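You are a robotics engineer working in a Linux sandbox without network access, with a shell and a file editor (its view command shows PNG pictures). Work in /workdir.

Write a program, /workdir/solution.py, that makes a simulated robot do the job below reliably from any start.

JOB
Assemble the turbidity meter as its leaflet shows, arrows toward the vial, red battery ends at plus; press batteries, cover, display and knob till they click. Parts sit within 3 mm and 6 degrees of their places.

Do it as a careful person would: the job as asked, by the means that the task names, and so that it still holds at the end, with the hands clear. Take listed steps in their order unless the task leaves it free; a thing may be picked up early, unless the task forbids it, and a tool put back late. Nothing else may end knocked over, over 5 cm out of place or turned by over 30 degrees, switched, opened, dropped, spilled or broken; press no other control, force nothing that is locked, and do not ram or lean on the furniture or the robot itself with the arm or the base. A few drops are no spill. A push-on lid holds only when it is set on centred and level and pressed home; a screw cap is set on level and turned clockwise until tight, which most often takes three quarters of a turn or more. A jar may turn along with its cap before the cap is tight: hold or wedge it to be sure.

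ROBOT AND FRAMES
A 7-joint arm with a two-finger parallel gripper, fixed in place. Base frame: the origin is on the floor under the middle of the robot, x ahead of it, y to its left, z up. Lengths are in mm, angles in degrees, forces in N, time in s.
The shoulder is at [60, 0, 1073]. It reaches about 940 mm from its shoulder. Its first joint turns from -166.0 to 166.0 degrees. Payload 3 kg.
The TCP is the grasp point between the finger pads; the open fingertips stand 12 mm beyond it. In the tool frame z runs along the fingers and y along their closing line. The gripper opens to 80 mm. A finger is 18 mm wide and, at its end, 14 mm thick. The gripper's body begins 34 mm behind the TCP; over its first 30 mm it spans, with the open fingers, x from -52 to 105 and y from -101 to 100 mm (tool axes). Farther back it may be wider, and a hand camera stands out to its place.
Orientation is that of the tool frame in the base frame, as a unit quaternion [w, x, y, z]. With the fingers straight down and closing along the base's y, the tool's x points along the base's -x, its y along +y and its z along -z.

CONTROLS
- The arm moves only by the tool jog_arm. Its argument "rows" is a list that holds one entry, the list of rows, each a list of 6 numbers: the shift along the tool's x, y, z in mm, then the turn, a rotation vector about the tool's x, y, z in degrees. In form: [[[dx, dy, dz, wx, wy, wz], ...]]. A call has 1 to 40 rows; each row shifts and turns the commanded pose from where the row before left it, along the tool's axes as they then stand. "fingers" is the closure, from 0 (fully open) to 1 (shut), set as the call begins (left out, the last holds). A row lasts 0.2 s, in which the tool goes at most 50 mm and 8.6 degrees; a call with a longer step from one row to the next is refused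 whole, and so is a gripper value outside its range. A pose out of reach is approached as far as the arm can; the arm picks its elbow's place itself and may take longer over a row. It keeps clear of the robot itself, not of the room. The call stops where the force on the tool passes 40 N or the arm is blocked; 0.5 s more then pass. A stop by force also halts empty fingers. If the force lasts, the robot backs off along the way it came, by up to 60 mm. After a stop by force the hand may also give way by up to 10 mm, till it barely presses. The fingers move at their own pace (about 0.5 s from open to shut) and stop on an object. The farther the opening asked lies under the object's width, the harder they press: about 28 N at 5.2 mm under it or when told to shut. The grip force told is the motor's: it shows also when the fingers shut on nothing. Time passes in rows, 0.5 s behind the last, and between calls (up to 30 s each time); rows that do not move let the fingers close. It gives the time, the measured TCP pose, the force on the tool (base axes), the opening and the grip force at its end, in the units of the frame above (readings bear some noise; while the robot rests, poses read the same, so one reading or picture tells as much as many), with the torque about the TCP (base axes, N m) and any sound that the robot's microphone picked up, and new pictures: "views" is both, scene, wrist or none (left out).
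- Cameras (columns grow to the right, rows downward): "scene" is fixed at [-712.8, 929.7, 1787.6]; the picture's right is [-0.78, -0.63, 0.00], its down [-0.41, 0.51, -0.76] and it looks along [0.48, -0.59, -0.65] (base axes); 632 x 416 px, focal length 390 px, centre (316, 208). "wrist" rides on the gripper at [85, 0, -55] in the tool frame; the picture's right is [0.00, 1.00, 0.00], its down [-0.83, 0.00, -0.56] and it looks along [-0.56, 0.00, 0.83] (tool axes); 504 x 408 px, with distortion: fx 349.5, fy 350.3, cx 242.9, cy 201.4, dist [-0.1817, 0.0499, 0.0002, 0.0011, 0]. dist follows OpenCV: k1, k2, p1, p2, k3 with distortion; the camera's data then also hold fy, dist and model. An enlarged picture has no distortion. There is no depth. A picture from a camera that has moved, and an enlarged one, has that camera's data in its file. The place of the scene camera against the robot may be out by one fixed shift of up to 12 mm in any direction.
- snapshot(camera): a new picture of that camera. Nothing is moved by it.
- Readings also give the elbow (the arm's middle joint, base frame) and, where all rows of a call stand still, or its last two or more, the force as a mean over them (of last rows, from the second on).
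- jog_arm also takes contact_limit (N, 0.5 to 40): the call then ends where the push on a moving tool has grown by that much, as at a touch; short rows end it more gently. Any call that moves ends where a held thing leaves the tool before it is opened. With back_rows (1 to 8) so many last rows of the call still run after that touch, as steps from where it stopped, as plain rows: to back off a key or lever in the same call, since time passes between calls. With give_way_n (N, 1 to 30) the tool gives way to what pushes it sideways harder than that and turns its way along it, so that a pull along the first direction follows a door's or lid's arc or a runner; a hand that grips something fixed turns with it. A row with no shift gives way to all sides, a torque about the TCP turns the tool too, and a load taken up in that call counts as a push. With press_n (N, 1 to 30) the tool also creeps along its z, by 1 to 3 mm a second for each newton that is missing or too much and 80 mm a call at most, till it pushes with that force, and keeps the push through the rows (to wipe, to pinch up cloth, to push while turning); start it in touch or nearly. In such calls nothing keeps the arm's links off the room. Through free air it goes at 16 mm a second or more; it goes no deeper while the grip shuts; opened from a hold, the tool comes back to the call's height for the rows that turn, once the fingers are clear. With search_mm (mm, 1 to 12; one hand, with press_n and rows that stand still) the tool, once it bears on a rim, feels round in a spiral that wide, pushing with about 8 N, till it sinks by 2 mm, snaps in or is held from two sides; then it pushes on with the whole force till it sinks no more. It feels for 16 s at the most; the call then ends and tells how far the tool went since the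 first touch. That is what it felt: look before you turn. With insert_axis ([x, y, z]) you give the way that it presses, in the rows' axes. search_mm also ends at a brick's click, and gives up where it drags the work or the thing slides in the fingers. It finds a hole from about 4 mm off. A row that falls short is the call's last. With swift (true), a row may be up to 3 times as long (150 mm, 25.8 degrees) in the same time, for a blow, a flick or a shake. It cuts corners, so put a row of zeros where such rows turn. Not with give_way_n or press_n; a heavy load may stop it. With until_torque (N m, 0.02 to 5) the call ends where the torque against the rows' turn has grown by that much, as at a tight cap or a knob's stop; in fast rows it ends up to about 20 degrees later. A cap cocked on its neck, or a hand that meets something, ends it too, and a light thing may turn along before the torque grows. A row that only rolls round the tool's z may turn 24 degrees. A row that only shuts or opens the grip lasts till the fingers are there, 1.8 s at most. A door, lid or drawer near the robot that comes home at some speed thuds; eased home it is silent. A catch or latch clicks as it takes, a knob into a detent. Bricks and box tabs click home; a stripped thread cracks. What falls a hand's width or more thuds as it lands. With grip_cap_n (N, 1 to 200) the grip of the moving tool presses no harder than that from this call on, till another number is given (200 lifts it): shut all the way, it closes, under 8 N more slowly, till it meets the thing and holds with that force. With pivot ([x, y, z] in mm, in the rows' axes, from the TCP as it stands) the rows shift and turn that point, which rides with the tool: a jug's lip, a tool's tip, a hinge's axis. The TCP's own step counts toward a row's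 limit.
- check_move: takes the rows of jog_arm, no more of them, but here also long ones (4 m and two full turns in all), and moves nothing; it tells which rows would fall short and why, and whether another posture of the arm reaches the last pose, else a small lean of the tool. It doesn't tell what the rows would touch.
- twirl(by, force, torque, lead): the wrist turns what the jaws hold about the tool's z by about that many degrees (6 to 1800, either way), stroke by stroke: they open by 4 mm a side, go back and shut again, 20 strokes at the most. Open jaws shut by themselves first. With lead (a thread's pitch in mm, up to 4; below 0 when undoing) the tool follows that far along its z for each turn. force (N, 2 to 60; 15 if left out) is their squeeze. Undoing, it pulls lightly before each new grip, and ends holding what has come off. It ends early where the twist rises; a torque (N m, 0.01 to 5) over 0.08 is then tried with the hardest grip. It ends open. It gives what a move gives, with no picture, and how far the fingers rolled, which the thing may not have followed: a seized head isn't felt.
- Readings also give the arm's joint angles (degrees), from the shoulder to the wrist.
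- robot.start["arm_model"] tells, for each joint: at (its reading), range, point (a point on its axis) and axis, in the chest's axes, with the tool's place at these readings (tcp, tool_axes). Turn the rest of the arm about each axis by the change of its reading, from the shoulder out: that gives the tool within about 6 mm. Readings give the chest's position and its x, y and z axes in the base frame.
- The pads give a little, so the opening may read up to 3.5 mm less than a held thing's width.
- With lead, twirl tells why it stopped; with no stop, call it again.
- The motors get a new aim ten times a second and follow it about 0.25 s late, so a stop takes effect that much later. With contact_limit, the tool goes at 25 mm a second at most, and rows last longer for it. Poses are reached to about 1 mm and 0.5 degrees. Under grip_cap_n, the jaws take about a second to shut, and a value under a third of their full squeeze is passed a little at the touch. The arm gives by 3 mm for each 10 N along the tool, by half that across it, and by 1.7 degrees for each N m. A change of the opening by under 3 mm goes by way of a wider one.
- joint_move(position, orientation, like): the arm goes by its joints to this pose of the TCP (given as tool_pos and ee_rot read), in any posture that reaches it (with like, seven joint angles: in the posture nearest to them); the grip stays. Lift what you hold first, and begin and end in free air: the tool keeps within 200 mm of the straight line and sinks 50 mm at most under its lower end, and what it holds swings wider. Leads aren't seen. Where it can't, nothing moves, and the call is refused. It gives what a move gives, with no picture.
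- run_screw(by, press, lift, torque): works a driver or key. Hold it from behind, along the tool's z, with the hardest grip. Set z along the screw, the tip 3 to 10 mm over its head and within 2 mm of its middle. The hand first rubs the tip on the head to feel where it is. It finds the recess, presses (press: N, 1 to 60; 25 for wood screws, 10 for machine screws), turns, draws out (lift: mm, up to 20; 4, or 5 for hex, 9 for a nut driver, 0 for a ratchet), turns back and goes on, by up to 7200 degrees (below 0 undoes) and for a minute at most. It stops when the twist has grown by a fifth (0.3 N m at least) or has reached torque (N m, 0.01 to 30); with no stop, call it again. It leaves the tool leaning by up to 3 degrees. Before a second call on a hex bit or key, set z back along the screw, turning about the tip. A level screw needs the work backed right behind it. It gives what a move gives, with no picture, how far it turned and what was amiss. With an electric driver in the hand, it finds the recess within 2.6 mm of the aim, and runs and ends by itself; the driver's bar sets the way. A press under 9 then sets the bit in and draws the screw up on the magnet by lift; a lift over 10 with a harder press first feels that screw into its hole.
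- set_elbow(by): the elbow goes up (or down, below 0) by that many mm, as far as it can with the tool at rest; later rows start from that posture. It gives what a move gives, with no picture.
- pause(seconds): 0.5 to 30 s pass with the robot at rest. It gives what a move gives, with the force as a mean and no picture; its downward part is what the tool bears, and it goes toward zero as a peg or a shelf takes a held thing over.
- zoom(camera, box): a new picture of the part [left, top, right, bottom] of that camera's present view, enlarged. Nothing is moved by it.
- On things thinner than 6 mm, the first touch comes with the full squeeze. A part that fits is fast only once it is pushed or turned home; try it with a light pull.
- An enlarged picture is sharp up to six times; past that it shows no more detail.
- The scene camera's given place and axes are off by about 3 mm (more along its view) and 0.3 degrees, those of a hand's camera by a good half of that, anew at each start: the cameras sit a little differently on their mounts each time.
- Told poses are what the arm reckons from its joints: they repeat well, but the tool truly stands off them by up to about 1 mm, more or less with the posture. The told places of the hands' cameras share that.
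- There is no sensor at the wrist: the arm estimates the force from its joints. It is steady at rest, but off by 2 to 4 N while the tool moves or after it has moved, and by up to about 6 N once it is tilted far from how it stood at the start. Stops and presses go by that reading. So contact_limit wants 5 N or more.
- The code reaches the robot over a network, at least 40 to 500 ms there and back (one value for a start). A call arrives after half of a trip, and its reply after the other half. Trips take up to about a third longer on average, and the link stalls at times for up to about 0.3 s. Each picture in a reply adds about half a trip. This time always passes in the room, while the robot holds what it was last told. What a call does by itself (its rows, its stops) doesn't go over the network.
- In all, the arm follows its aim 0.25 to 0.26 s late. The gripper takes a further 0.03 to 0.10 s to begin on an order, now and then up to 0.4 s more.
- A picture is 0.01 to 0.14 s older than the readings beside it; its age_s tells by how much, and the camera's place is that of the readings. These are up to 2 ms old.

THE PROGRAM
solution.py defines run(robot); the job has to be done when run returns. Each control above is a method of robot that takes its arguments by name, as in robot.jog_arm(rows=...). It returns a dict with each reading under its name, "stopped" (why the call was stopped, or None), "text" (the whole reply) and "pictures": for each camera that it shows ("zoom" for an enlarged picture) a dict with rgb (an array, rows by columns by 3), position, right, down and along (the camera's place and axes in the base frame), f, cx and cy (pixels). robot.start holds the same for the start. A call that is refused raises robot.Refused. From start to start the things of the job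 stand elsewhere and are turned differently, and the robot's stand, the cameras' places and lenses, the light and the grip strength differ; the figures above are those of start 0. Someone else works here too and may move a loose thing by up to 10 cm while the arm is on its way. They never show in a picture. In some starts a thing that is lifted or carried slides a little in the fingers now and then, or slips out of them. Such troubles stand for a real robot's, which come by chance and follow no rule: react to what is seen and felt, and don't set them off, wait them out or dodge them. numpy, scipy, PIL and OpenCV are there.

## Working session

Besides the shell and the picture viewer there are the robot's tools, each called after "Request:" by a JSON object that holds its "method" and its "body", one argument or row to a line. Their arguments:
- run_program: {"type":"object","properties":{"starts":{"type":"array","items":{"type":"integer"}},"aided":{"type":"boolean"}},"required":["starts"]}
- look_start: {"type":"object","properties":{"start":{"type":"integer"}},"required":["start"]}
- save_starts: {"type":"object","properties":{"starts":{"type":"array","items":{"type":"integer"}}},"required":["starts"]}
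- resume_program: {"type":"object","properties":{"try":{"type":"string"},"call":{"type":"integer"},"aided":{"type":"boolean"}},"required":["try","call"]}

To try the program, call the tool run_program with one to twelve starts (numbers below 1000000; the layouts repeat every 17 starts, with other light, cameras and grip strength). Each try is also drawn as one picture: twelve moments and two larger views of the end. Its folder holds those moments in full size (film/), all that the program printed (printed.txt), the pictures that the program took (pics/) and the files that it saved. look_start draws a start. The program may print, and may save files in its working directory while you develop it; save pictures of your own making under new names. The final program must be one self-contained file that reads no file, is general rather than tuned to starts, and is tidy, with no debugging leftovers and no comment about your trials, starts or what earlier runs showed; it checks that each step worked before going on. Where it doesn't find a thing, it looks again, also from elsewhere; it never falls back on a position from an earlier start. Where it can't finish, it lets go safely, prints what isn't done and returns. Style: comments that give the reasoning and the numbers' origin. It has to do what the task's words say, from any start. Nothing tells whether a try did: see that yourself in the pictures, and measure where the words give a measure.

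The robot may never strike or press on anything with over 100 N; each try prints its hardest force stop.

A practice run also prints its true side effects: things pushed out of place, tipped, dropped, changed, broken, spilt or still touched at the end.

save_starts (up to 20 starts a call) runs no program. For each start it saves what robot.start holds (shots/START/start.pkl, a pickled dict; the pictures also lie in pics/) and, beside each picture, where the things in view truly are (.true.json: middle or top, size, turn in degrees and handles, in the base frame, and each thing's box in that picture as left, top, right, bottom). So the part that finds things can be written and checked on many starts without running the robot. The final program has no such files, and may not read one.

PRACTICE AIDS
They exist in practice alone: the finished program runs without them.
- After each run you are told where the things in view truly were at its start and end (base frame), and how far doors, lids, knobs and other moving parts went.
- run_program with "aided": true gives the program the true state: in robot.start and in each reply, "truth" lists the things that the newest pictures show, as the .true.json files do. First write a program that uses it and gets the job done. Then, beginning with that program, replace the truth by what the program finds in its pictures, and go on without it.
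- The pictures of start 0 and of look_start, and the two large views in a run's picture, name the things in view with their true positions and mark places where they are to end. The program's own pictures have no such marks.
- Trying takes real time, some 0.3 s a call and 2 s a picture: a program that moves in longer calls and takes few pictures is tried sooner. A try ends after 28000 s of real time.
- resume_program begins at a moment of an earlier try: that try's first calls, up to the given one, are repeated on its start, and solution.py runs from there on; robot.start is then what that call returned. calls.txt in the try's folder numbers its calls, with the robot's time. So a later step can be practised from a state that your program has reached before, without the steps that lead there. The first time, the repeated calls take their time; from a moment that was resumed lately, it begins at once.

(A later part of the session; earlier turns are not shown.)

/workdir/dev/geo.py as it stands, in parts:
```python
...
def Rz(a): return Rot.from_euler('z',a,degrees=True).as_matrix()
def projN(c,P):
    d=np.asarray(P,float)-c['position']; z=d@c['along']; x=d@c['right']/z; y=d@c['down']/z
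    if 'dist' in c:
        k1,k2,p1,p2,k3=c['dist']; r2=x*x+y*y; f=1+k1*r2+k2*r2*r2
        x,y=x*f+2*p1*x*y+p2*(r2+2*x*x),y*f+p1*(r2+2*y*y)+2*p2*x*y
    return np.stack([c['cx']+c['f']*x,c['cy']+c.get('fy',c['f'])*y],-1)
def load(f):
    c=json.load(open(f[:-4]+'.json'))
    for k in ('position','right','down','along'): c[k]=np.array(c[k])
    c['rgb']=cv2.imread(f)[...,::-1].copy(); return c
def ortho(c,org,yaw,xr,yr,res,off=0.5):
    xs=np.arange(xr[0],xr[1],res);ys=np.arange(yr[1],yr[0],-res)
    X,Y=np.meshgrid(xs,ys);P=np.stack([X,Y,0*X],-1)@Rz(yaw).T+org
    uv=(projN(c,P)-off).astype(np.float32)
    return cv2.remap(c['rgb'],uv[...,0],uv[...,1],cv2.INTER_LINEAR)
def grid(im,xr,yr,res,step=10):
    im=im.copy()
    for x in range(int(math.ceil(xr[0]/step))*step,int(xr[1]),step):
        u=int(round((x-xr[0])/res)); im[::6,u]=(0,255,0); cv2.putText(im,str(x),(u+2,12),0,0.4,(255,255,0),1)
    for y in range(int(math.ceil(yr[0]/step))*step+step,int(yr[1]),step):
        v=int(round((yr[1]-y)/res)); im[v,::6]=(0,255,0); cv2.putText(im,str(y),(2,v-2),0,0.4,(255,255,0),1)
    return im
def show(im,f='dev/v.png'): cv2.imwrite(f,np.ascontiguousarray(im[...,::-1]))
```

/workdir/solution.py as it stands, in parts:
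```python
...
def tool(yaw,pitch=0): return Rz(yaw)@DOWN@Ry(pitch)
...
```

Request:
{"method": "run_program", "body": {
  "starts": [9]
}}

```text
start 9: the program ran to its end; ended at 100 s after 82 calls; force stops 0; side effects: none; picture: runs/009_start9/film.png
truly, at the start (base frame, mm): lamp block middle [307.0, 483.0, 758.0], turned 156.0 degrees; sensor block middle [329.0, 621.0, 758.0], turned 10.0 degrees; sensor block middle [291.0, 584.0, 758.0], turned -112.0 degrees; lens block middle [262.0, 459.0, 758.0], turned -15.0 degrees; sealed sample vial middle [586.0, 315.0, 769.0], turned -35.0 degrees; light hood middle [685.0, 186.0, 762.0], turned 149.0 degrees; green battery middle [537.0, 119.0, 747.0], turned 22.0 degrees; green battery middle [565.0, 264.0, 747.0], turned 142.0 degrees; battery cover middle [723.0, 269.0, 747.0], turned 71.0 degrees; display module middle [465.0, 238.0, 747.0], turned -89.0 degrees; zero knob middle [346.0, 402.0, 748.0], turned 87.0 degrees
truly, at the end (base frame, mm): lamp block middle [307.0, 483.0, 758.0], turned 156.0 degrees; sensor block middle [329.0, 621.0, 758.0], turned 10.0 degrees; sensor block middle [291.0, 584.0, 758.0], turned -112.0 degrees; lens block middle [262.0, 459.0, 758.0], turned -15.0 degrees; sealed sample vial middle [586.0, 315.0, 769.0], turned -35.0 degrees; green battery middle [537.0, 119.0, 747.0], turned 22.0 degrees; green battery middle [565.0, 264.0, 747.0], turned 142.0 degrees; display module middle [465.0, 238.0, 747.0], turned -89.0 degrees; zero knob middle [346.0, 402.0, 748.0], turned 87.0 degrees; leaflet middle [590.0, 534.0, 873.0], turned -45.0 degrees; battery rest middle [579.0, 176.0, 743.0], turned -45.0 degrees
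x.2
[[ 0.2 -0.  -0.2  0.5  0.3  0.1 -0.1 -0.3  0.2  0.1 -0.1  0.2]
 [ 0.4  0.4  0.4  0.5  0.5  0.5  0.5  0.5  0.6  0.5  0.5  0.3]
 [-0.  -0.  -0.  -0.  -0.  -0.  -0.  -0.   0.1  0.2  0.2  0.3]]
y.2
[[ 0.1  0.1  0.1  0.1  0.1  0.1  0.1  0.2  0.2  0.2  0.2  0.2]
 [-0.3 -0.5  0.2 -0.  -0.2 -0.4 -0.6  0.4  0.2  0.  -0.2 -0.4]
 [ 0.1  0.1 -0.1 -0.1 -0.1 -0.1 -0.1 -0.  -0.  -0.  -0.  -0. ]]
y-.2
[[ 0.   0.   0.  -0.1 -0.1 -0.1 -0.1 -0.1 -0.1 -0.2 -0.1 -0.1]
 [ 0.2  0.4  0.6  0.7  0.9 -0.1  0.3  0.5  0.7 -0.1  0.1  0.3]
 [ 0.   0.   0.   0.   0.   0.   0.   0.   0.  -0.1 -0.1 -0.1]]
z1
[[-0.1  0.1  0.1  0.1  0.1 -0.3  0.  -0.1 -0.1  0.  -0.2 -0. ]
 [ 0.   0.1 -0.2 -0.1 -0.  -0.1 -0.1 -0.  -0.1  0.1 -0.  -0. ]
 [ 0.2  0.2  0.   0.2  0.1  0.2  0.2  0.2  0.   0.1  0.   0.1]]
z3
[[-0.2 -0.3 -0.2  0.1 -0.1 -0.2 -0.2 -0.2]
 [-0.1 -0.   0.1 -0.  -0.1  0.1 -0.1 -0.1]
 [-0.1 -0.3 -0.4  0.1  0.3  0.1  0.1  0.4]]
z-3 c
[[ 0.1 -0.   0.1 -0.  -0.  -0.   0.1  0.1]
 [ 0.4  0.3  0.2  0.4  0.1  0.   0.   0.2]
 [-1.  -0.2 -0.2 -0.3 -0.5 -0.6 -0.9 -0.7]]
z-3 4rows
[[-0.1 -0.5 -0.4 -0.1 -0.2 -0.2  0.5  0.6]
 [ 0.1  0.1 -0.1 -0.3 -0.   0.1 -0.  -0.1]
 [-0.   0.2  0.6  0.7  1.4  1.1  1.3  1.9]]
back and forth
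[[-0.1 -0.2 -0.4 -0.6 -0.8 -0.8 -0.9 -1.1]
 [-0.  -0.1 -0.  -0.3 -0.5  0.1 -0.1 -0.2]
 [-0.2  0.2 -0.6  0.1 -0.1  0.  -0.2 -0.3]]
```

```bash
cd /workdir; cat > dev/t.py <<'E'
import sys,glob; sys.path.insert(0,'dev')
from geo import *
x,_=pickle.load(open('dev/cal9.pkl','rb'))
def cam(c):
    Rc=np.c_[c['right'],c['down'],c['along']]
    R2=Rc@Rot.from_rotvec(x[7:10],degrees=True).as_matrix()
    return dict(c,position=c['position']+Rc@x[4:7],right=R2[:,0],down=R2[:,1],along=R2[:,2])
L=lambda n:cam(load('runs/007_start9/pics/%03d_zoom.png'%n))
def br(im): return np.clip((im/255.)**.7*300,0,255).astype(np.uint8)
def top(n,p,yaw,r=25):
    return grid(br(ortho(L(n),np.array(p,float),yaw,(-r,r),(-r,r),r/225)),(-r,r),(-r,r),r/225,5 if r<30 else 10)[:450,:450]
def side(n,p,yaw,off,r=25,z0=-5):
    # vertical plane through p + off along the normal, x axis at yaw
    c=L(n);xs=np.linspace(-r,r,450,endpoint=False);zs=np.linspace(z0+2*r,z0,450,endpoint=False);X,Z=np.meshgrid(xs,zs)
    P=np.stack([X,0*X+off,Z],-1)@Rz(yaw).T+p;uv=(projN(c,P)-.5).astype(np.float32)
    return grid(br(cv2.remap(c['rgb'],uv[...,0],uv[...,1],cv2.INTER_LINEAR)),(-r,r),(z0,z0+2*r),r/225,5 if r<30 else 10)
t=[top(39,[329,621,776],10,20),top(90,[465,238,754],-89),top(77,[565,264,747],142,29),top(84,[723,269,754],71,40),
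   side(86,[723,269,740],71,4.5*np.sign(-(Rz(71)@[0,1,0])[0]),25,-10),side(61,[586,315,740],-90,-12.5,29,10),top(58,[586,315,798],0,20),top(96,[346,402,756],0,20)]
show(np.vstack([np.hstack(t[:4]),np.hstack(t[4:])]))
E
python3 dev/t.py
```

```text
(no output)
```

View /workdir/dev/v.png

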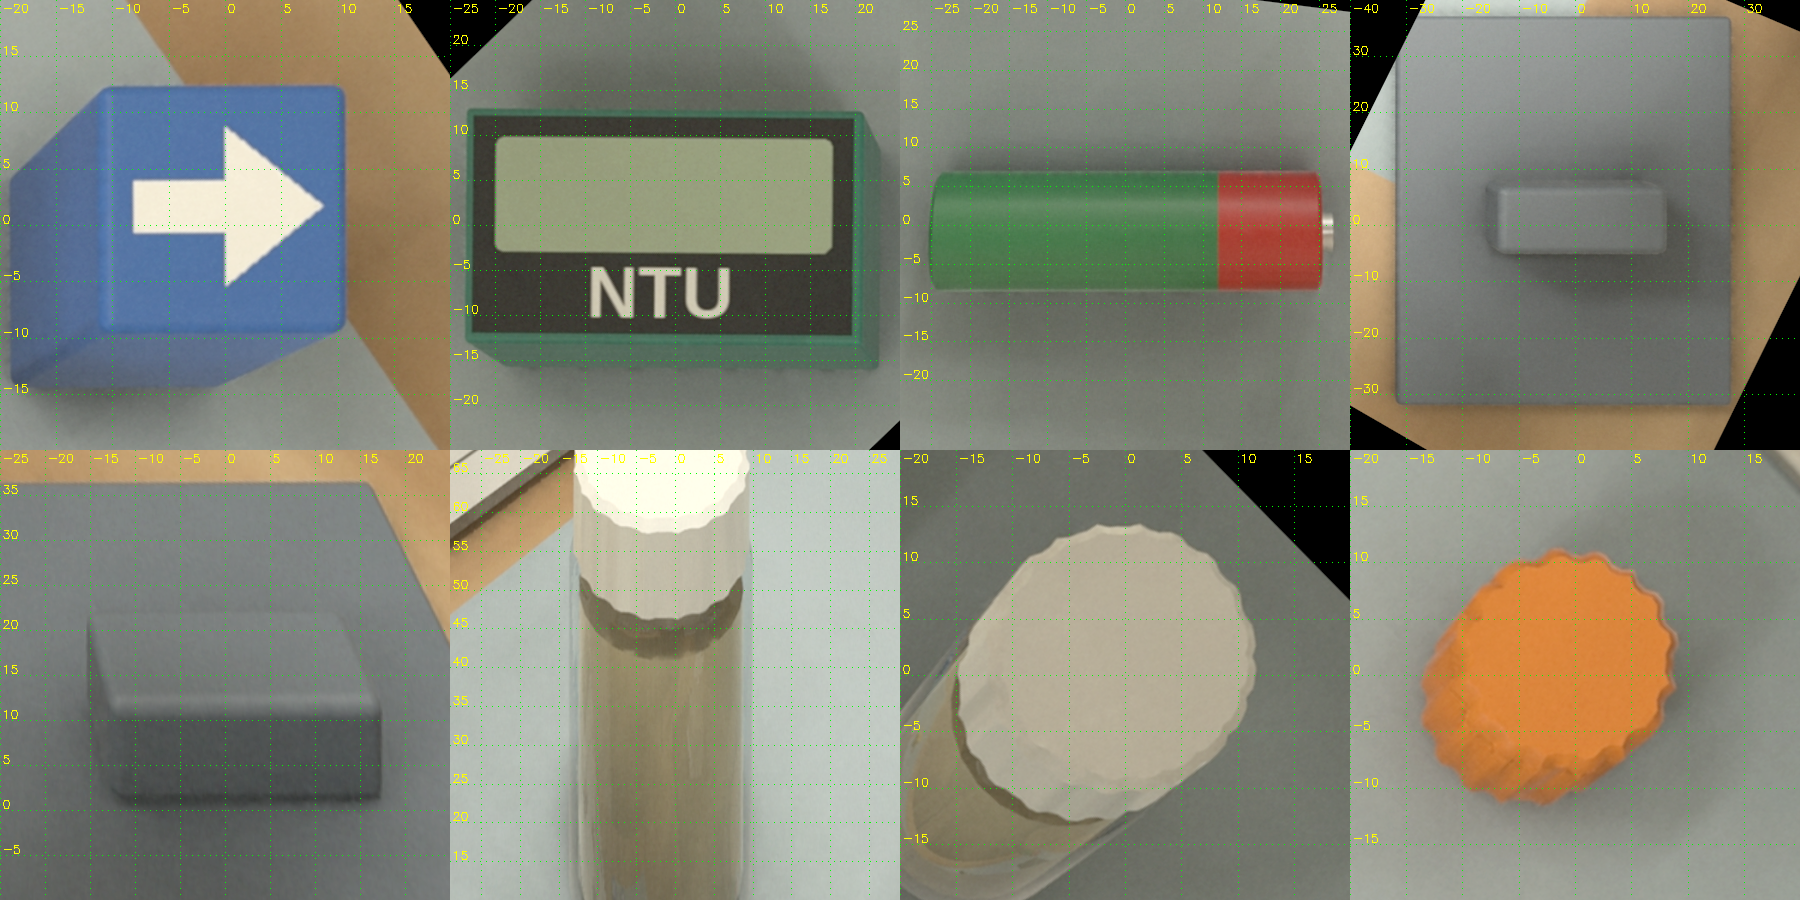

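```bash
mkdir -p /workdir/src; cd /workdir; cat > src/10_geometry.py <<'E'
"""Assemble the turbidity meter in the order of its leaflet.

The hand camera finds the meter, calibrates itself on the meter's sockets and maps the loose
parts. Each part is then measured close up, gripped where a collision model of the hand allows,
measured again in the fingers, lined up with its place, put in, pressed where it has to click,
and checked in a picture.

Lengths are in mm, angles in degrees, forces in N. Poses are 4 x 4 matrices in the robot's base
frame unless a name says otherwise. The meter's frame has its origin in the middle of the
housing's top, x toward the battery bay, y toward the leaflet and z up. A part's frame has its
origin in the middle of the part and the meter's axes when the part is in place (the 90-degree
and the straight-through sensor are turned). All sizes were measured in enlarged pictures.
"""
import itertools
import math

import cv2
import numpy as np
from scipy.ndimage import map_coordinates
from scipy.optimize import least_squares
from scipy.spatial.transform import Rotation

# ---------------------------------------------------------------------------------------------
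# Geometry
# ---------------------------------------------------------------------------------------------

UP = np.array([0.0, 0.0, 1.0])


def turn(x=0.0, y=0.0, z=0.0):
    """The rotation matrix of a rotation vector."""
    return Rotation.from_rotvec([x, y, z], degrees=True).as_matrix()


def turn_vector(rotation):
    return Rotation.from_matrix(rotation).as_rotvec(degrees=True)


def pose(position=(0, 0, 0), rotation=np.eye(3)):
    matrix = np.eye(4)
    matrix[:3, :3], matrix[:3, 3] = rotation, position
    return matrix


def inverse(matrix):
    return pose(-matrix[:3, :3].T @ matrix[:3, 3], matrix[:3, :3].T)


def apply(matrix, points):
    return np.asarray(points, float) @ matrix[:3, :3].T + matrix[:3, 3]


def shifted(matrix, by):
    return pose(matrix[:3, 3] + by, matrix[:3, :3])


def raised(matrix, by):
    return shifted(matrix, UP * by)


def heading(vector):
    return math.degrees(math.atan2(vector[1], vector[0]))


def wrap(angle):
    return (angle + 180.0) % 360.0 - 180.0


def angle_between(a, b):
    cosine = np.dot(a, b) / (np.linalg.norm(a) * np.linalg.norm(b))
    return math.degrees(math.acos(np.clip(cosine, -1, 1)))


def rectangle(x, y, width, depth):
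    """Corners, counterclockwise."""
    return np.array([[-1, -1], [1, -1], [1, 1], [-1, 1]]) * [width / 2, depth / 2] + [x, y]


def circle(x, y, diameter, count=48):
    angles = np.linspace(0, 2 * np.pi, count, endpoint=False)
    return np.c_[np.cos(angles), np.sin(angles)] * diameter / 2 + [x, y]


def at_height(outline, z):
    return np.c_[outline, np.full(len(outline), float(z))]


def along_outline(corners, spacing, lengths=None):
    """Evenly spaced points on a closed polygon, and the number of the side each lies on."""
    sides = np.roll(corners, -1, axis=0) - corners
    lengths = np.linalg.norm(sides, axis=1) if lengths is None else lengths
    ends = np.cumsum(lengths)
    count = max(4, int(ends[-1] / spacing))
    places = (np.arange(count) + 0.5) * ends[-1] / count
    side = np.searchsorted(ends, places)
    share = 1 - (ends[side] - places) / lengths[side]
    return corners[side] + share[:, None] * sides[side], side


class Box:
    """A solid box. Its edges may be rounded, which draws its outline in a little."""

    def __init__(self, centre, size, colour=None, rounding=0.0):
        self.centre, self.half, self.colour = np.array(centre, float), np.array(size) / 2, colour
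        signs = np.array(list(itertools.product((-1, 1), repeat=3)))
        ball = np.array([d for d in itertools.product((0, 1, 2), repeat=3) if any(d)], float)
        ball = np.unique(np.round(ball / np.linalg.norm(ball, axis=1)[:, None], 6), axis=0)
        corner = self.half - rounding + rounding * ball if rounding else self.half[None]
        self.vertices = (signs[:, None] * corner[None]).reshape(-1, 3) + self.centre

    def distance(self, points):
        """Signed distance from the surface."""
        over = np.abs(points - self.centre) - self.half
        return np.linalg.norm(np.maximum(over, 0), axis=-1) + np.minimum(over.max(axis=-1), 0)

    def surface(self, spacing):
        lines = [np.linspace(-h, h, math.ceil(2 * h / spacing) + 1) for h in self.half]
        grid = np.stack(np.meshgrid(*lines), axis=-1).reshape(-1, 3)
        return grid[(np.abs(grid) > self.half - 1e-6).any(axis=1)] + self.centre


class Cylinder:
    """A solid cylinder that reaches from low to high along one of the axes."""

    def __init__(self, diameter, low, high, colour=None, axis=2):
        self.radius, self.low, self.high, self.colour = diameter / 2, low, high, colour
        self.axis = axis
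        self.vertices = self.rings((low, high), 48)

    def rings(self, levels, count):
        points = np.vstack([at_height(circle(0, 0, 2 * self.radius, count), z) for z in levels])
        return np.roll(points, self.axis + 1, axis=1)

    def distance(self, points):
        local = np.roll(points, -self.axis - 1, axis=-1)
        radial = np.hypot(local[..., 0], local[..., 1]) - self.radius
        axial = np.maximum(self.low - local[..., 2], local[..., 2] - self.high)
        return (np.hypot(np.maximum(radial, 0), np.maximum(axial, 0))
                + np.minimum(np.maximum(radial, axial), 0))

    def surface(self, spacing):
        levels = np.linspace(self.low, self.high, math.ceil((self.high - self.low) / spacing) + 1)
        return self.rings(levels, math.ceil(2 * np.pi * self.radius / spacing))

E
cat > src/20_models.py <<'E'

# ---------------------------------------------------------------------------------------------
# The meter and its parts
# ---------------------------------------------------------------------------------------------

HOUSING = (213.9, 96.8)
HOUSING_HEIGHT = 25.0
TABLE_HEIGHT = 740.0            # only the first guess; the height is fitted with the meter's pose
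SOCKET_DEPTH = 18.0
# The openings in the housing's top. The sockets are 0.6 mm wider on each side than their parts.
OPENINGS = {
    "bay": rectangle(67.5, 0.0, 53.2, 62.6),
    "lens": rectangle(-64.6, -14.0, 13.2, 27.3),
    "lamp": rectangle(-89.85, -14.0, 23.25, 23.25),
    "side sensor": rectangle(-37.4, 23.3, 23.25, 23.25),
    "through sensor": rectangle(-0.1, -14.0, 23.25, 23.25),
    "vial": circle(-37.4, -14.0, 26.5),
}
HEADER = Box((-80.0, 28.5, 2.5), (24.0, 4.6, 5.0))      # takes the display
SHAFT = Box((9.0, 27.5, 4.0), (6.0, 6.0, 8.0))          # takes the knob
ARROW = np.array([[-8, -2.35], [0.2, -2.35], [0.2, -7.1], [9, 0], [0.2, 7.1], [0.2, 2.35],
                  [-8, 2.35]])


class Kind:
    """One kind of part: its convex solids and the marks printed on its top."""

    def __init__(self, name, solids, marks=(), period=360):
        self.name, self.solids, self.marks = name, solids, marks
        self.period = period        # the turn about its z that leaves it the same; 0 if round
        self.vertices = np.vstack([solid.vertices for solid in solids])
        self.size = np.ptp(self.vertices, axis=0)
        self.colours = {solid.colour for solid in solids} - {None}


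def arrow_block(name, colour):
    return Kind(name, [Box((0, 0, 0), (22, 22, 36), colour, 1.0)],
                [(at_height(ARROW, 18), "white")])


BATTERY = Kind("battery", [Cylinder(14.2, -25, 11.7, "green", axis=0),
                           Cylinder(14.2, 11.7, 25, "red", axis=0)])
COVER = Kind("cover", [Box((0, 0, -5.6), (62, 72, 2.8), "grey", 0.6),
                       Box((0, 0, 1.4), (30, 12, 11.2), "grey", 1.0)], period=180)
DISPLAY = Kind("display", [Box((0, 0, 0), (44, 26, 14), "teal", 0.7)],
               [(at_height(rectangle(0, 0, 42.6, 24.6), 7), "black"),
                (at_height(rectangle(0, 3.15, 37.4, 12.9), 7), "screen")])
KNOB = Kind("knob", [Cylinder(19.6, -8, 8, "orange")], period=0)
LENS = Kind("lens block", [Box((0, 0, 0), (12, 26, 36), "yellow", 1.0)], period=180)
LAMP = arrow_block("lamp block", "red")
SENSOR = arrow_block("sensor block", "blue")
VIAL = Kind("vial", [Cylinder(25, -29, 18, "sample"), Cylinder(23.2, 18, 29, "white")], period=0)
HOOD = Kind("hood", [Cylinder(35, -22, 22, "black")], period=0)
REST = Kind("battery rest", [Box((0, 0, -1), (32, 72, 4), "grey")], period=180)

E
cat > src/30_view.py <<'E'

# ---------------------------------------------------------------------------------------------
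# Pictures
# ---------------------------------------------------------------------------------------------


class View:
    """A picture of the hand camera with its projection."""

    def __init__(self, picture, tool=None, opening=80.0, mount=np.eye(4)):
        self.rgb = np.asarray(picture["rgb"], np.float32)
        self.height, self.width = self.rgb.shape[:2]
        axes = np.column_stack([picture[name] for name in ("right", "down", "along")])
        self.told = pose(picture["position"], Rotation.from_matrix(axes).as_matrix())
        self.camera = self.told @ mount         # mount: the camera's offset from its told place
        self.focal = np.array([picture["f"], picture.get("fy", picture["f"])], float)
        self.centre = np.array([picture["cx"], picture["cy"]], float)
        self.distortion = np.array(picture.get("dist", np.zeros(5)), float)
        self.tool, self.opening = tool, opening
        self.smooth = cv2.GaussianBlur(self.rgb, (0, 0), 1.0)

    def project(self, points, camera=None):
        """Pixel coordinates, in which pixel i covers i to i + 1."""
        local = apply(inverse(self.camera if camera is None else camera), points)
        # The lens polynomial folds back far outside the picture, so the slope is limited.
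        x, y = np.moveaxis(np.clip(local[..., :2] / np.maximum(local[..., 2:], 1), -1.5, 1.5), -1, 0)
        k1, k2, p1, p2, k3 = self.distortion
        r2 = x * x + y * y
        radial = 1 + r2 * (k1 + r2 * (k2 + r2 * k3))
        bent = np.stack([x * radial + 2 * p1 * x * y + p2 * (r2 + 2 * x * x),
                         y * radial + p1 * (r2 + 2 * y * y) + 2 * p2 * x * y], axis=-1)
        return bent * self.focal + self.centre

    def on_plane(self, pixels, z):
        """Where the rays of these pixels meet the level plane at height z."""
        flat = ((np.asarray(pixels, float) - self.centre) / self.focal).reshape(-1, 1, 2)
        flat = cv2.undistortPoints(flat, np.eye(3), self.distortion).reshape(-1, 2)
        rays = np.c_[flat, np.ones(len(flat))] @ self.camera[:3, :3].T
        eye = self.camera[:3, 3]
        return eye + rays * ((z - eye[2]) / np.minimum(rays[:, 2:], -1e-3))

    def scale(self, point):
        """Pixels per mm at a point."""
        return self.focal[0] / max(apply(inverse(self.camera), point)[2], 1)

    def holds(self, pixels, margin=0.0):
        return ((pixels >= margin) & (pixels <= [self.width - margin, self.height - margin])).all(-1)

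    def sample(self, image, pixels, order=1):
        where = [pixels[..., 1] - 0.5, pixels[..., 0] - 0.5]
        if image.ndim == 2:
            return map_coordinates(image, where, order=order, mode="nearest")
        return np.stack([self.sample(image[..., i], pixels, order) for i in range(3)], axis=-1)

    def paint(self, image, points, value, convex=True):
        """Fill the outline of some points in an image of this view's size."""
        pixels = np.round((self.project(points) - 0.5) * 16).astype(np.int32)
        cv2.fillPoly(image, [cv2.convexHull(pixels) if convex else pixels], value, shift=4)

    def mask(self, point_sets, grow=0):
        image = np.zeros((self.height, self.width), np.uint8)
        for points in point_sets:
            self.paint(image, points, 1)
        grow = int(round(grow))
        return cv2.dilate(image, np.ones((2 * grow + 1,) * 2, np.uint8)) if grow else image

    def finger_mask(self, grow=3):
        return self.mask([apply(self.tool, piece) for piece in finger_pieces(self.opening)], grow)


def finger_pieces(opening):
    """Convex pieces that cover both fingers, in the tool frame.

    The tip is 18 mm wide, 14 mm thick and 19 mm long; above it the finger slants outward till
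    its back stands 27 mm off the pad's face where it meets the body.
    """
    levels = ((12, 9, 0, 14.5), (-8, 9, 0, 15)), ((-8, 9.5, 6, 16), (-36, 11, 14, 28))
    return [np.array([[sx * half, side * (opening / 2 + y), z] for z, half, *ys in piece
                      for y in ys for sx in (-1, 1)]) for piece in levels for side in (-1, 1)]


def picture_normals(view, points, tangents):
    """Pixels of outline points, and unit normals to the right of the outline's direction."""
    pixels = view.project(points)
    way = view.project(points + 0.05 * tangents / np.linalg.norm(tangents, axis=1)[:, None]) - pixels
    return pixels, np.c_[way[:, 1], -way[:, 0]] / (np.linalg.norm(way, axis=1)[:, None] + 1e-9)


def peak_offsets(strength, steps):
    """Where each row of strength peaks (between samples), its height, and whether it is inside."""
    rows, best = np.arange(len(strength)), strength.argmax(axis=1)
    inside = (best > 0) & (best < len(steps) - 1)
    best = np.clip(best, 1, len(steps) - 2)
    left, top, right = (strength[rows, best + i] for i in (-1, 0, 1))
    between = 0.5 * (left - right) / np.minimum(left - 2 * top + right, -1e-9)
    return steps[best] + np.clip(between, -1, 1) * (steps[1] - steps[0]), top, inside

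E
cat > src/40_meter.py <<'E'

# ---------------------------------------------------------------------------------------------
# Finding the meter
# ---------------------------------------------------------------------------------------------

SHOULDER = np.array([60.0, 0.0, 1073.0])


def spot_meter(view):
    """Match the pattern of dark openings in the light top against the picture, seen from above.

    Gives the correlation and the pose, good to about 3 mm and 2 degrees.
    """
    cell, z = 2.5, TABLE_HEIGHT + HOUSING_HEIGHT
    size = np.array(HOUSING) - 4
    pattern = np.ones((int(size[1] / cell), int(size[0] / cell)), np.float32)
    half = (np.array(pattern.shape[::-1]) - 1) / 2
    for outline in (*OPENINGS.values(), rectangle(*HEADER.centre[:2], *2 * HEADER.half[:2])):
        cv2.fillPoly(pattern, [np.round((outline / cell + half) * 16).astype(np.int32)], 0, shift=4)
    pattern = cv2.GaussianBlur(pattern, (0, 0), 1.0)
    grey = np.sqrt(view.smooth.mean(axis=2))
    middle = view.on_plane([view.centre], z)[0]
    steps = np.arange(-200, 200) * cell
    grid = np.stack([*np.meshgrid(steps, steps), np.zeros((400, 400))], axis=-1)
    pixels = (view.project(grid + middle) - 0.5).astype(np.float32)
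    above = cv2.remap(grey, pixels[..., 0], pixels[..., 1], cv2.INTER_LINEAR)
    # A little fixed noise keeps the correlation defined where the picture ends.
    above += np.random.default_rng(0).normal(0, 0.1, above.shape).astype(np.float32)
    best = (-1.0, None)
    for yaw in range(0, 360, 3):
        spin = cv2.getRotationMatrix2D((200, 200), yaw, 1)
        match = cv2.matchTemplate(cv2.warpAffine(above, spin, (400, 400), borderMode=cv2.BORDER_REFLECT),
                                  pattern, cv2.TM_CCOEFF_NORMED)
        _, score, _, corner = cv2.minMaxLoc(match)
        if score > best[0]:
            offset = (np.array(corner) + half - 200) * cell
            best = (score, pose(middle + turn(z=yaw) @ [*offset, 0], turn(z=yaw)))
    return best


def meter_edges(names):
    """Points on the rims of these openings and of the housing, and directions that have the
    light top on their right when seen from above."""
    points, tangents = [], []
    outlines = [(OPENINGS[name], 2.0) for name in names] + [(rectangle(0, 0, *HOUSING)[::-1], 5.0)]
    for outline, spacing in outlines:
        on, side = along_outline(outline, spacing)
        away = np.linalg.norm(on[:, None] - outline[None], axis=2).min(axis=1)
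        keep = (away > 1.5) | (len(outline) > 4)        # corners are blurred
        points.append(at_height(on, 0)[keep])
        tangents.append(at_height((np.roll(outline, -1, axis=0) - outline)[side], 0)[keep])
    return np.vstack(points), np.vstack(tangents)


def find_rims(view, points, tangents, reach, hidden):
    """Seek the step from dark to light within reach (mm) of each point.

    Gives the numbers of the points for which there is one, its pixel and its normal.
    """
    pixels, normals = picture_normals(view, points, tangents)
    normals = -normals                          # rows grow downward, which mirrors the picture
    span = max(reach * view.scale(points.mean(axis=0)), 2.5)
    steps = np.arange(-span, span + 0.01, 0.5)
    line = pixels[:, None] + steps[None, :, None] * normals[:, None]
    grey = view.sample(view.smooth.mean(axis=2), line, order=3)
    offset, slope, inside = peak_offsets(np.gradient(grey, steps, axis=1), steps)
    # A true rim is a step of at least 2 % of the brightness for each pixel; shadows are softer.
    good = (inside & (slope > 0.02 * grey.max(axis=1)) & view.holds(line, 2).all(axis=1)
            & ~view.sample(hidden, line, order=0).any(axis=1))
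    return np.flatnonzero(good), (pixels + offset[:, None] * normals)[good], normals[good]


def fit_meter(views, start, spreads, reaches, names=tuple(OPENINGS), covers=()):
    """Fit the meter's pose, and the camera's offset on its mount, to the rims in the views.

    spreads holds how far each may be off: the meter's x, y, z and yaw, the camera's place and
    its turn. covers are the vertices of things that may hide rims. Gives the pose, the further
    offset of the camera, the median miss in mm and the number of rim points that were used.
    """
    points, tangents = meter_edges(names)
    fixed = [apply(start, solid.vertices) for solid in (HEADER, SHAFT)]
    hidden = [view.finger_mask(6) | view.mask([*fixed, *covers], 1.5 * view.scale(start[:3, 3]))
              for view in views]
    spreads = np.array([*spreads[:4], *[spreads[4]] * 3, *[spreads[5]] * 3])

    def unpack(x):
        x = x * spreads
        return pose(start[:3, 3] + x[:3], turn(z=x[3]) @ start[:3, :3]), pose(x[4:7], turn(*x[7:]))

    def misses(x, found):
        meter, mount = unpack(x)
        return np.concatenate([
            ((view.project(apply(meter, points[used]), camera @ mount) - pixels) * normals).sum(1)
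            / view.scale(start[:3, 3]) for view, camera, (used, pixels, normals)
            in zip(views, cameras, found)])

    cameras, x = [view.camera for view in views], np.zeros(10)
    for reach in reaches:
        meter, mount = unpack(x)
        found = []
        for view, camera, mask in zip(views, cameras, hidden):
            view.camera = camera @ mount
            found.append(find_rims(view, apply(meter, points), tangents @ meter[:3, :3].T, reach, mask))
            view.camera = camera
        if sum(len(used) for used, _, _ in found) < 12:
            return start, np.eye(4), np.inf, 0
        # Neighbouring points share their errors, so each counts as good to 0.5 mm only.
        soft = max(reach / 8, 0.1)
        x = least_squares(lambda x: np.r_[softened(misses(x, found), soft) / 0.5, x], x).x
    left = np.abs(misses(x, found))
    return *unpack(x), float(np.median(left)), len(left)


def softened(misses, scale):
    """Residuals whose squares grow only as a logarithm beyond scale, so that strays count little."""
    return np.sign(misses) * scale * np.sqrt(np.log1p((misses / scale) ** 2))

E
cat > dev/env.py <<'E'
import glob,pickle,sys,json,os,time
sys.path.insert(0,'/workdir/dev')
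_src=''.join(open(f).read() for f in sorted(glob.glob('/workdir/src/*.py')))
open('/tmp/_sol.py','w').write(_src)
exec(compile(_src,'/tmp/_sol.py','exec'))
np.set_printoptions(precision=2,suppress=True,linewidth=200)
def rpose(r):
    q=r['ee_rot']; return pose(r['tool_pos'],Rotation.from_quat([*q[1:],q[0]]).as_matrix())
def survey(i):
    d='/workdir/runs/%s_start%d/'%('005' if i<9 else '006',i)
    rs=[pickle.load(open(d+'o%d.pkl'%k,'rb')) for k in range(4)]
    tr={}
    for r in rs:
        for t in r['truth']: tr[t['name'],tuple(t['centre'])]=t
    return [View(r['pictures']['wrist'],rpose(r),r['opening']) for r in rs],list(tr.values())
def show(im,f='/workdir/dev/v.png'): cv2.imwrite(f,np.ascontiguousarray(np.clip(im,0,255).astype(np.uint8)[...,::-1]))
def tile(ims,cols):
    ims=list(ims)
    while len(ims)%cols: ims.append(ims[0]*0)
    return np.vstack([np.hstack(ims[i:i+cols]) for i in range(0,len(ims),cols)])
KN={'lamp block':LAMP,'sensor block':SENSOR,'lens block':LENS,'sealed sample vial':VIAL,'light hood':HOOD,'green battery':BATTERY,'battery cover':COVER,'display module':DISPLAY,'zero knob':KNOB,'battery rest':REST}
E
cat > dev/t.py <<'E'
from env import *
out={}
for i in range(17):
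    vs,tr=survey(i);t=time.time()
    s,M=spot_meter(vs[0])
    M2,mount,e,n=fit_meter(vs,M,(10,10,10,5,1.7,.17),(8,5,3,1.5))
    lf=[t for t in tr if t['name']=='leaflet'][0]
    print(i,round(s,2),M2[:3,3],round(heading(M2[:3,0]),1),'d',(M2[:3,3]-M[:3,3]),round(e,2),n,'leaflet',apply(inverse(M2),lf['centre'])[:2].round(),round(lf['yaw']-heading(M2[:3,0]),1),'R',round(np.hypot(*(M2[:2,3]-[60,0]))),round(time.time()-t,1))
    out[i]=(M2,mount)
pickle.dump(out,open('dev/meters.pkl','wb'))
E
python3 dev/t.py
```

```text
0 0.91 [572.78 519.69 764.87] -45.1 d [ 0.88  1.81 -0.13] 0.23 1704 leaflet [ 33. 152.] -0.9 R 730 0.9
1 0.88 [397.84 483.37 762.24] -45.0 d [ 3.13  3.61 -2.76] 0.29 1470 leaflet [ -0. 170.] 1.0 R 590 0.8
2 0.92 [394.16 557.71 760.63] -44.9 d [-0.42  5.78 -4.37] 0.17 1395 leaflet [ 16. 170.] 0.9 R 650 0.7
3 0.9 [767.69  10.16 762.61] -89.8 d [ 3.25 -1.65 -2.39] 0.36 1703 leaflet [ 15. 173.] -0.2 R 708 0.8
4 0.92 [466.96 552.13 760.21] -45.1 d [-0.71 -0.44 -4.79] 0.24 1575 leaflet [ -0. 174.] 0.1 R 686 0.9
5 0.93 [463.64 552.5  766.9 ] -45.0 d [-2.73 -0.66  1.9 ] 0.17 1550 leaflet [  2. 171.] -0.0 R 684 0.8
6 0.9 [769.07 109.95 766.08] -89.9 d [ 1.43 -2.85  1.08] 0.36 1567 leaflet [-73. 159.] -0.1 R 718 1.1
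7 0.92 [503.42 517.43 771.02] -45.0 d [3.75 0.11 6.02] 0.34 1651 leaflet [-40. 169.] -1.0 R 681 1.2
8 0.91 [500.06 518.1  763.59] -45.0 d [ 0.98  4.1  -1.41] 0.25 1670 leaflet [ -3. 176.] -0.0 R 680 0.9
9 0.87 [464.99 409.58 766.71] -45.0 d [-2.53 -0.29  1.71] 0.28 1632 leaflet [  1. 176.] -0.0 R 576 0.9
10 0.91 [542.14 410.37 761.74] -45.2 d [ 4.5  -1.22 -3.26] 0.18 1472 leaflet [ -4. 171.] 0.2 R 633 1.0
11 0.92 [503.02 515.2  763.58] -45.1 d [ 0.07 -1.33 -1.42] 0.27 1666 leaflet [ -2. 155.] -1.9 R 679 1.0
12 0.89 [465.1  481.47 761.57] -44.9 d [-1.48  0.28 -3.43] 0.23 1629 leaflet [ 35. 173.] 0.9 R 629 0.9
13 0.9 [772.67 -43.47 762.68] -89.8 d [ 0.02 -2.62 -2.32] 0.26 1663 leaflet [ 16. 167.] -1.2 R 714 0.9
14 0.92 [461.56 551.53 766.77] -45.0 d [-4.18 -2.49  1.77] 0.25 1564 leaflet [-14. 177.] 1.0 R 682 1.0
15 0.91 [463.54 480.73 767.21] -45.4 d [2.37 1.41 2.21] 0.29 1618 leaflet [ 19. 180.] 0.4 R 628 1.2
16 0.83 [432.22 444.37 761.53] -44.9 d [-1.67  2.29 -3.47] 0.23 1601 leaflet [ -1. 175.] -0.1 R 580 0.9
```

```bash
cd /workdir; cat > dev/t.py <<'E'
from env import *
ms=pickle.load(open('dev/meters.pkl','rb'))
pts,tan=meter_edges(tuple(OPENINGS))
for i in range(0,17,2):
    vs,tr=survey(i);M,mount=ms[i]
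    found=[]
    for v in vs:
        v.camera=v.told@mount
        found.append(find_rims(v,apply(M,pts),tan@M[:3,:3].T,2.,v.finger_mask(6)))
    f0=vs[0].focal.copy();c0=vs[0].centre.copy();d0=vs[0].distortion.copy()
    def res(x,use):
        x=x*use;r=[]
        Mm=pose(M[:3,3]+x[:3],turn(z=x[3])@M[:3,:3]);mo=pose(x[4:7],turn(*x[7:10]))
        for v,(u,p,n) in zip(vs,found):
            v.focal=f0*(1+x[10]/100);v.centre=c0+x[11:13];v.distortion=d0+[x[13]/100,0,0,0,0]
            r.append(((v.project(apply(Mm,pts[u]*[1+x[15]/100,1+x[15]/100,1]),v.told@mo)-p)*n).sum(1)+x[14])
        return np.r_[softened(np.concatenate(r),.3)/.5,x[4:7]/1.7,x[7:10]/.17,x[10]/2,x[11:13]/3,x[13]/2,x[14]/1,x[15]]
    for name,use in (('bias',[0,0,0,0,1,0]),('f',[1,0,0,0,1,0]),('all',[1,1,1,1,1,0])):
        use=np.r_[np.ones(10),use];o=least_squares(res,np.zeros(16),args=(use,))
        print(i,name,round(o.cost),'z',round(M[2,3]+o.x[2],1),o.x[4:]*use[4:])
E
python3 dev/t.py
```

```text
0 bias 172 z 765.4 [-0.34 -0.02 -1.18 -0.07  0.12  0.26 -0.    0.    0.    0.   -0.09  0.  ]
0 f 171 z 764.3 [-0.31 -0.02 -1.14 -0.09  0.13  0.26  0.3  -0.   -0.    0.   -0.09  0.  ]
0 all 159 z 765.8 [-0.08 -0.1  -1.16 -0.02 -0.17  0.28 -0.4  -2.41 -0.07  0.57 -0.09  0.  ]
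2 bias 146 z 760.7 [ 0.46  0.47  0.19 -0.12  0.19  0.06  0.   -0.    0.    0.   -0.07  0.  ]
2 f 140 z 763.7 [ 0.42  0.43 -0.14 -0.16  0.02  0.05 -0.88  0.    0.    0.   -0.08  0.  ]
2 all 136 z 763.5 [ 0.21  0.45  0.02  0.11  0.02  0.02 -0.88  0.03 -1.66  0.23 -0.07  0.  ]
4 bias 243 z 760.6 [-0.06 -0.16 -0.54  0.35 -0.07  0.16 -0.   -0.    0.    0.   -0.    0.  ]
4 f 237 z 757.3 [-0.16 -0.27 -0.34  0.3   0.11  0.17  1.19  0.   -0.    0.   -0.    0.  ]
4 all 232 z 759.4 [ 0.1  -0.28 -0.23  0.27  0.59  0.19  0.39  3.77  0.44  0.63  0.    0.  ]
6 bias 215 z 765.8 [ 0.18 -0.44 -0.51 -0.12 -0.12  0.02  0.    0.    0.    0.   -0.21  0.  ]
6 f 214 z 763.8 [ 0.17 -0.39 -0.47 -0.13 -0.02  0.02  0.54 -0.   -0.    0.   -0.2   0.  ]
6 all 205 z 764.9 [ 0.17 -0.46 -0.52 -0.11  0.31  0.03  0.04  2.31  0.07  0.86 -0.22  0.  ]
8 bias 209 z 764.0 [-0.13  0.64 -0.99 -0.12  0.33  0.06  0.    0.    0.    0.   -0.06  0.  ]
8 f 205 z 761.1 [-0.17  0.51 -0.92 -0.13  0.39  0.06  0.78  0.   -0.    0.   -0.05  0.  ]
8 all 198 z 762.9 [-0.03  0.44 -0.68 -0.03  0.59  0.06 -0.12  1.47 -0.39  0.78 -0.05  0.  ]
10 bias 104 z 761.7 [ 0.22  0.05 -0.11 -0.   -0.33  0.37  0.   -0.    0.    0.   -0.11  0.  ]
10 f 92 z 764.7 [ 0.18  0.03 -0.2  -0.04 -0.27  0.37 -0.93  0.    0.    0.   -0.11  0.  ]
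10 all 85 z 765.1 [ 0.06  0.17 -0.08  0.13 -0.1   0.39 -1.17  1.07 -1.06  0.33 -0.11  0.  ]
12 bias 190 z 761.8 [-0.48 -0.51 -1.12  0.36  0.03  0.09 -0.    0.    0.    0.   -0.05  0.  ]
12 f 190 z 762.7 [-0.49 -0.58 -1.07  0.35  0.01  0.09 -0.27  0.   -0.   -0.   -0.05  0.  ]
12 all 169 z 763.2 [ 0.05 -0.72 -1.24  0.22 -0.04  0.09 -0.75 -0.84  0.93  0.68 -0.03  0.  ]
14 bias 188 z 766.7 [-1.32 -1.15 -1.09  0.25  0.33 -0.   -0.    0.    0.    0.   -0.12  0.  ]
14 f 172 z 771.4 [-0.88 -1.31 -1.39  0.26  0.16  0.   -1.37  0.    0.    0.   -0.11  0.  ]
14 all 154 z 768.4 [-0.56 -1.19 -1.47  0.03  0.17  0.04 -0.76 -0.6   1.56  1.26 -0.11  0.  ]
16 bias 245 z 761.2 [-0.83  0.41  1.14  0.22  0.31 -0.06  0.    0.    0.    0.   -0.1   0.  ]
16 f 242 z 763.1 [-0.8   0.71  1.05  0.16  0.27 -0.07 -0.48 -0.    0.    0.   -0.1   0.  ]
16 all 239 z 760.4 [-1.02  1.1   1.17  0.05 -0.14 -0.13  0.26 -2.89  1.15  0.24 -0.11  0.  ]
```

```bash
cd /workdir; cat > src/60_arm.py <<'E'

# ---------------------------------------------------------------------------------------------
# The arm
# ---------------------------------------------------------------------------------------------

FINGERTIP = 12.0                # beyond the TCP
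FULL_OPENING = 80.0
POINTING_DOWN = np.diag([-1.0, 1.0, -1.0])
# The last joint allows the hand from -119 to 209 degrees about the upright, counted from the
# heading of the arm with the camera on the robot's side. Its middle is 45.
YAW_MIDDLE, YAW_SPAN = 45.0, 152.0


def hand_rotation(yaw, pitch=0.0):
    """Fingers down and the camera looking along yaw; pitch tips the fingers toward the camera."""
    return turn(z=yaw) @ POINTING_DOWN @ turn(y=pitch)


def hand_yaw(tool):
    """The yaw of a tool pose, unwound into the range that the last joint covers."""
    middle = heading(tool[:3, 3] - SHOULDER) + YAW_MIDDLE
    return middle + wrap(heading(tool[:3, 1]) - 90 - middle)


def blend(start, end, shares):
    """Poses on the straight way between two, turning through the last joint's free range."""
    yaws = hand_yaw(start), hand_yaw(end)
    first, last = (turn(z=-yaw) @ tool[:3, :3] for yaw, tool in zip(yaws, (start, end)))
    tilt = turn_vector(first.T @ last)
    return [pose(start[:3, 3] + s * (end[:3, 3] - start[:3, 3]),
                 turn(z=yaws[0] + s * (yaws[1] - yaws[0])) @ first @ turn(*s * tilt)) for s in shares]


def steps_between(start, end, shift, angle):
    """Poses from start to end that lie no more than shift and angle apart."""
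    swing = abs(hand_yaw(end) - hand_yaw(start)) + angle_between(start[:3, 2], UP) * 0
    first, last = (turn(z=-hand_yaw(tool)) @ tool[:3, :3] for tool in (start, end))
    swing += np.linalg.norm(turn_vector(first.T @ last))
    count = math.ceil(max(np.linalg.norm(end[:3, 3] - start[:3, 3]) / shift, swing / angle, 1))
    return blend(start, end, np.arange(1, count + 1) / count)


class Arm:
    """Moves the tool to poses and takes pictures with the hand camera."""

    def __init__(self, robot):
        self.robot = robot
        self.note(robot.start)
        self.mount = np.eye(4)          # the camera's offset from its told place, once fitted
        self.lens = robot.start["pictures"]["wrist"]
        self.camera_on_tool = inverse(self.tool) @ View(self.lens).told

    def note(self, reply):
        w, x, y, z = reply["ee_rot"]
        self.tool = pose(reply["tool_pos"], Rotation.from_quat([x, y, z, w]).as_matrix())
        self.opening, self.stopped, self.reply = reply["opening"], reply["stopped"], reply
        return reply

    def follow(self, poses, rest=0, **options):
        """Jog through closely spaced poses; False if the arm was stopped on the way."""
        poses = list(poses) + [poses[-1]] * rest
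        for first in range(0, len(poses), 40):
            chain = [self.tool] + poses[first:first + 40]
            steps = [inverse(a) @ b for a, b in zip(chain, chain[1:])]
            rows = [[float(v) for v in (*step[:3, 3], *turn_vector(step[:3, :3]))] for step in steps]
            self.note(self.robot.jog_arm(rows=[rows], **options))
            if self.stopped:
                return False
        return True

    def go(self, *targets, pace=35.0, rest=1, **options):
        """Go straight from target to target, by pace mm in each row."""
        chain = (self.tool, *targets)
        poses = [p for a, b in zip(chain, chain[1:]) for p in steps_between(a, b, pace, 7.0)]
        return self.follow(poses, rest, **options)

    def set_opening(self, width):
        closure = float(np.clip(1 - width / FULL_OPENING, 0, 1))
        self.note(self.robot.jog_arm(rows=[[[0.0] * 6] * 3], fingers=closure))

    def camera_pose(self, position, yaw, pitch):
        """The tool pose that puts the camera at a position."""
        rotation = hand_rotation(yaw, pitch)
        return pose(position - rotation @ self.camera_on_tool[:3, 3], rotation)

    def whole_view(self, tool=None):
        """The projection of the whole picture from a tool pose; its image is not a fresh one."""
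        view = View(self.lens, self.tool if tool is None else tool, self.opening)
        view.camera = view.tool @ self.camera_on_tool @ self.mount
        return view

    def snapshot(self):
        picture = self.robot.snapshot(camera="wrist")["pictures"]["wrist"]
        return View(picture, self.tool, self.opening, self.mount)

    def zoom(self, points, margin=0.1):
        """An enlarged picture that holds these points, as far as the camera sees them."""
        whole = self.whole_view()
        size = np.array([whole.width, whole.height])
        pixels = np.clip(whole.project(points), 0, size)
        low, high = pixels.min(axis=0), pixels.max(axis=0)
        box = size * np.clip(((high - low) / size).max() * (1 + 2 * margin), 1 / 6, 1)
        corner = np.clip((low + high - box) / 2, 0, size - box)
        reply = self.robot.zoom(camera="wrist", box=[int(v) for v in (*corner, *(corner + box))])
        return View(reply["pictures"]["zoom"], self.tool, self.opening, self.mount)

E
cat src/*.py > solution.py; cat >> solution.py <<'E'
import pickle
def run(robot):
    arm=Arm(robot)
    arm.go(pose([*arm.tool[:2,3],1150],arm.tool[:3,:3]))
    own=heading(arm.tool[:3,3]-SHOULDER); s=1 if own<20 else -1
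    for off in (0,40,-40):
        az=own+s*off
        arm.go(arm.camera_pose(SHOULDER+turn(z=az)@[340,0,200],az,3))
        v=arm.snapshot(); sc,M=spot_meter(v); print(round(sc,2),end=' ')
        if sc>.7: break
    top=at_height(rectangle(0,0,*HOUSING),0)
    M,_,e,n=fit_meter([arm.zoom(apply(M,top),.2)],M,(10,10,10,5,.01,.01),(8,4,2))
    f=heading(M[:3,1]); vs=[]
    arm.go(pose(apply(M,[0,-50,280]),hand_rotation(f)))
    for yaw,pitch,h,y in ((0,0,130,0),(-80,0,130,0),(80,0,130,0),(170,0,130,0),(0,20,130,10),(0,-20,130,-80)):
        arm.go(pose(apply(M,[0,y,h]),hand_rotation(f+yaw,pitch)),rest=2)
        vs.append(arm.zoom(apply(M,top),.02))
    # wide views for the colours
    ov=[]
    for x in (-270,-90,90,270):
        arm.go(arm.camera_pose(apply(M,[x,-190,340]),f,8),rest=2)
        ov.append(arm.zoom(apply(M,at_height(rectangle(x,-30,290,330),-20)),0))
    pickle.dump((M,[dict(v.__dict__,smooth=None,rgb=v.rgb.astype(np.uint8)) for v in vs+ov]),open('cal.pkl','wb'))
E
cat >> dev/env.py <<'E'
def mkview(d):
    v=View.__new__(View); v.__dict__.update(d); v.rgb=v.rgb.astype(np.float32); v.smooth=cv2.GaussianBlur(v.rgb,(0,0),1.0); return v
E
```

```text
(no output)
```

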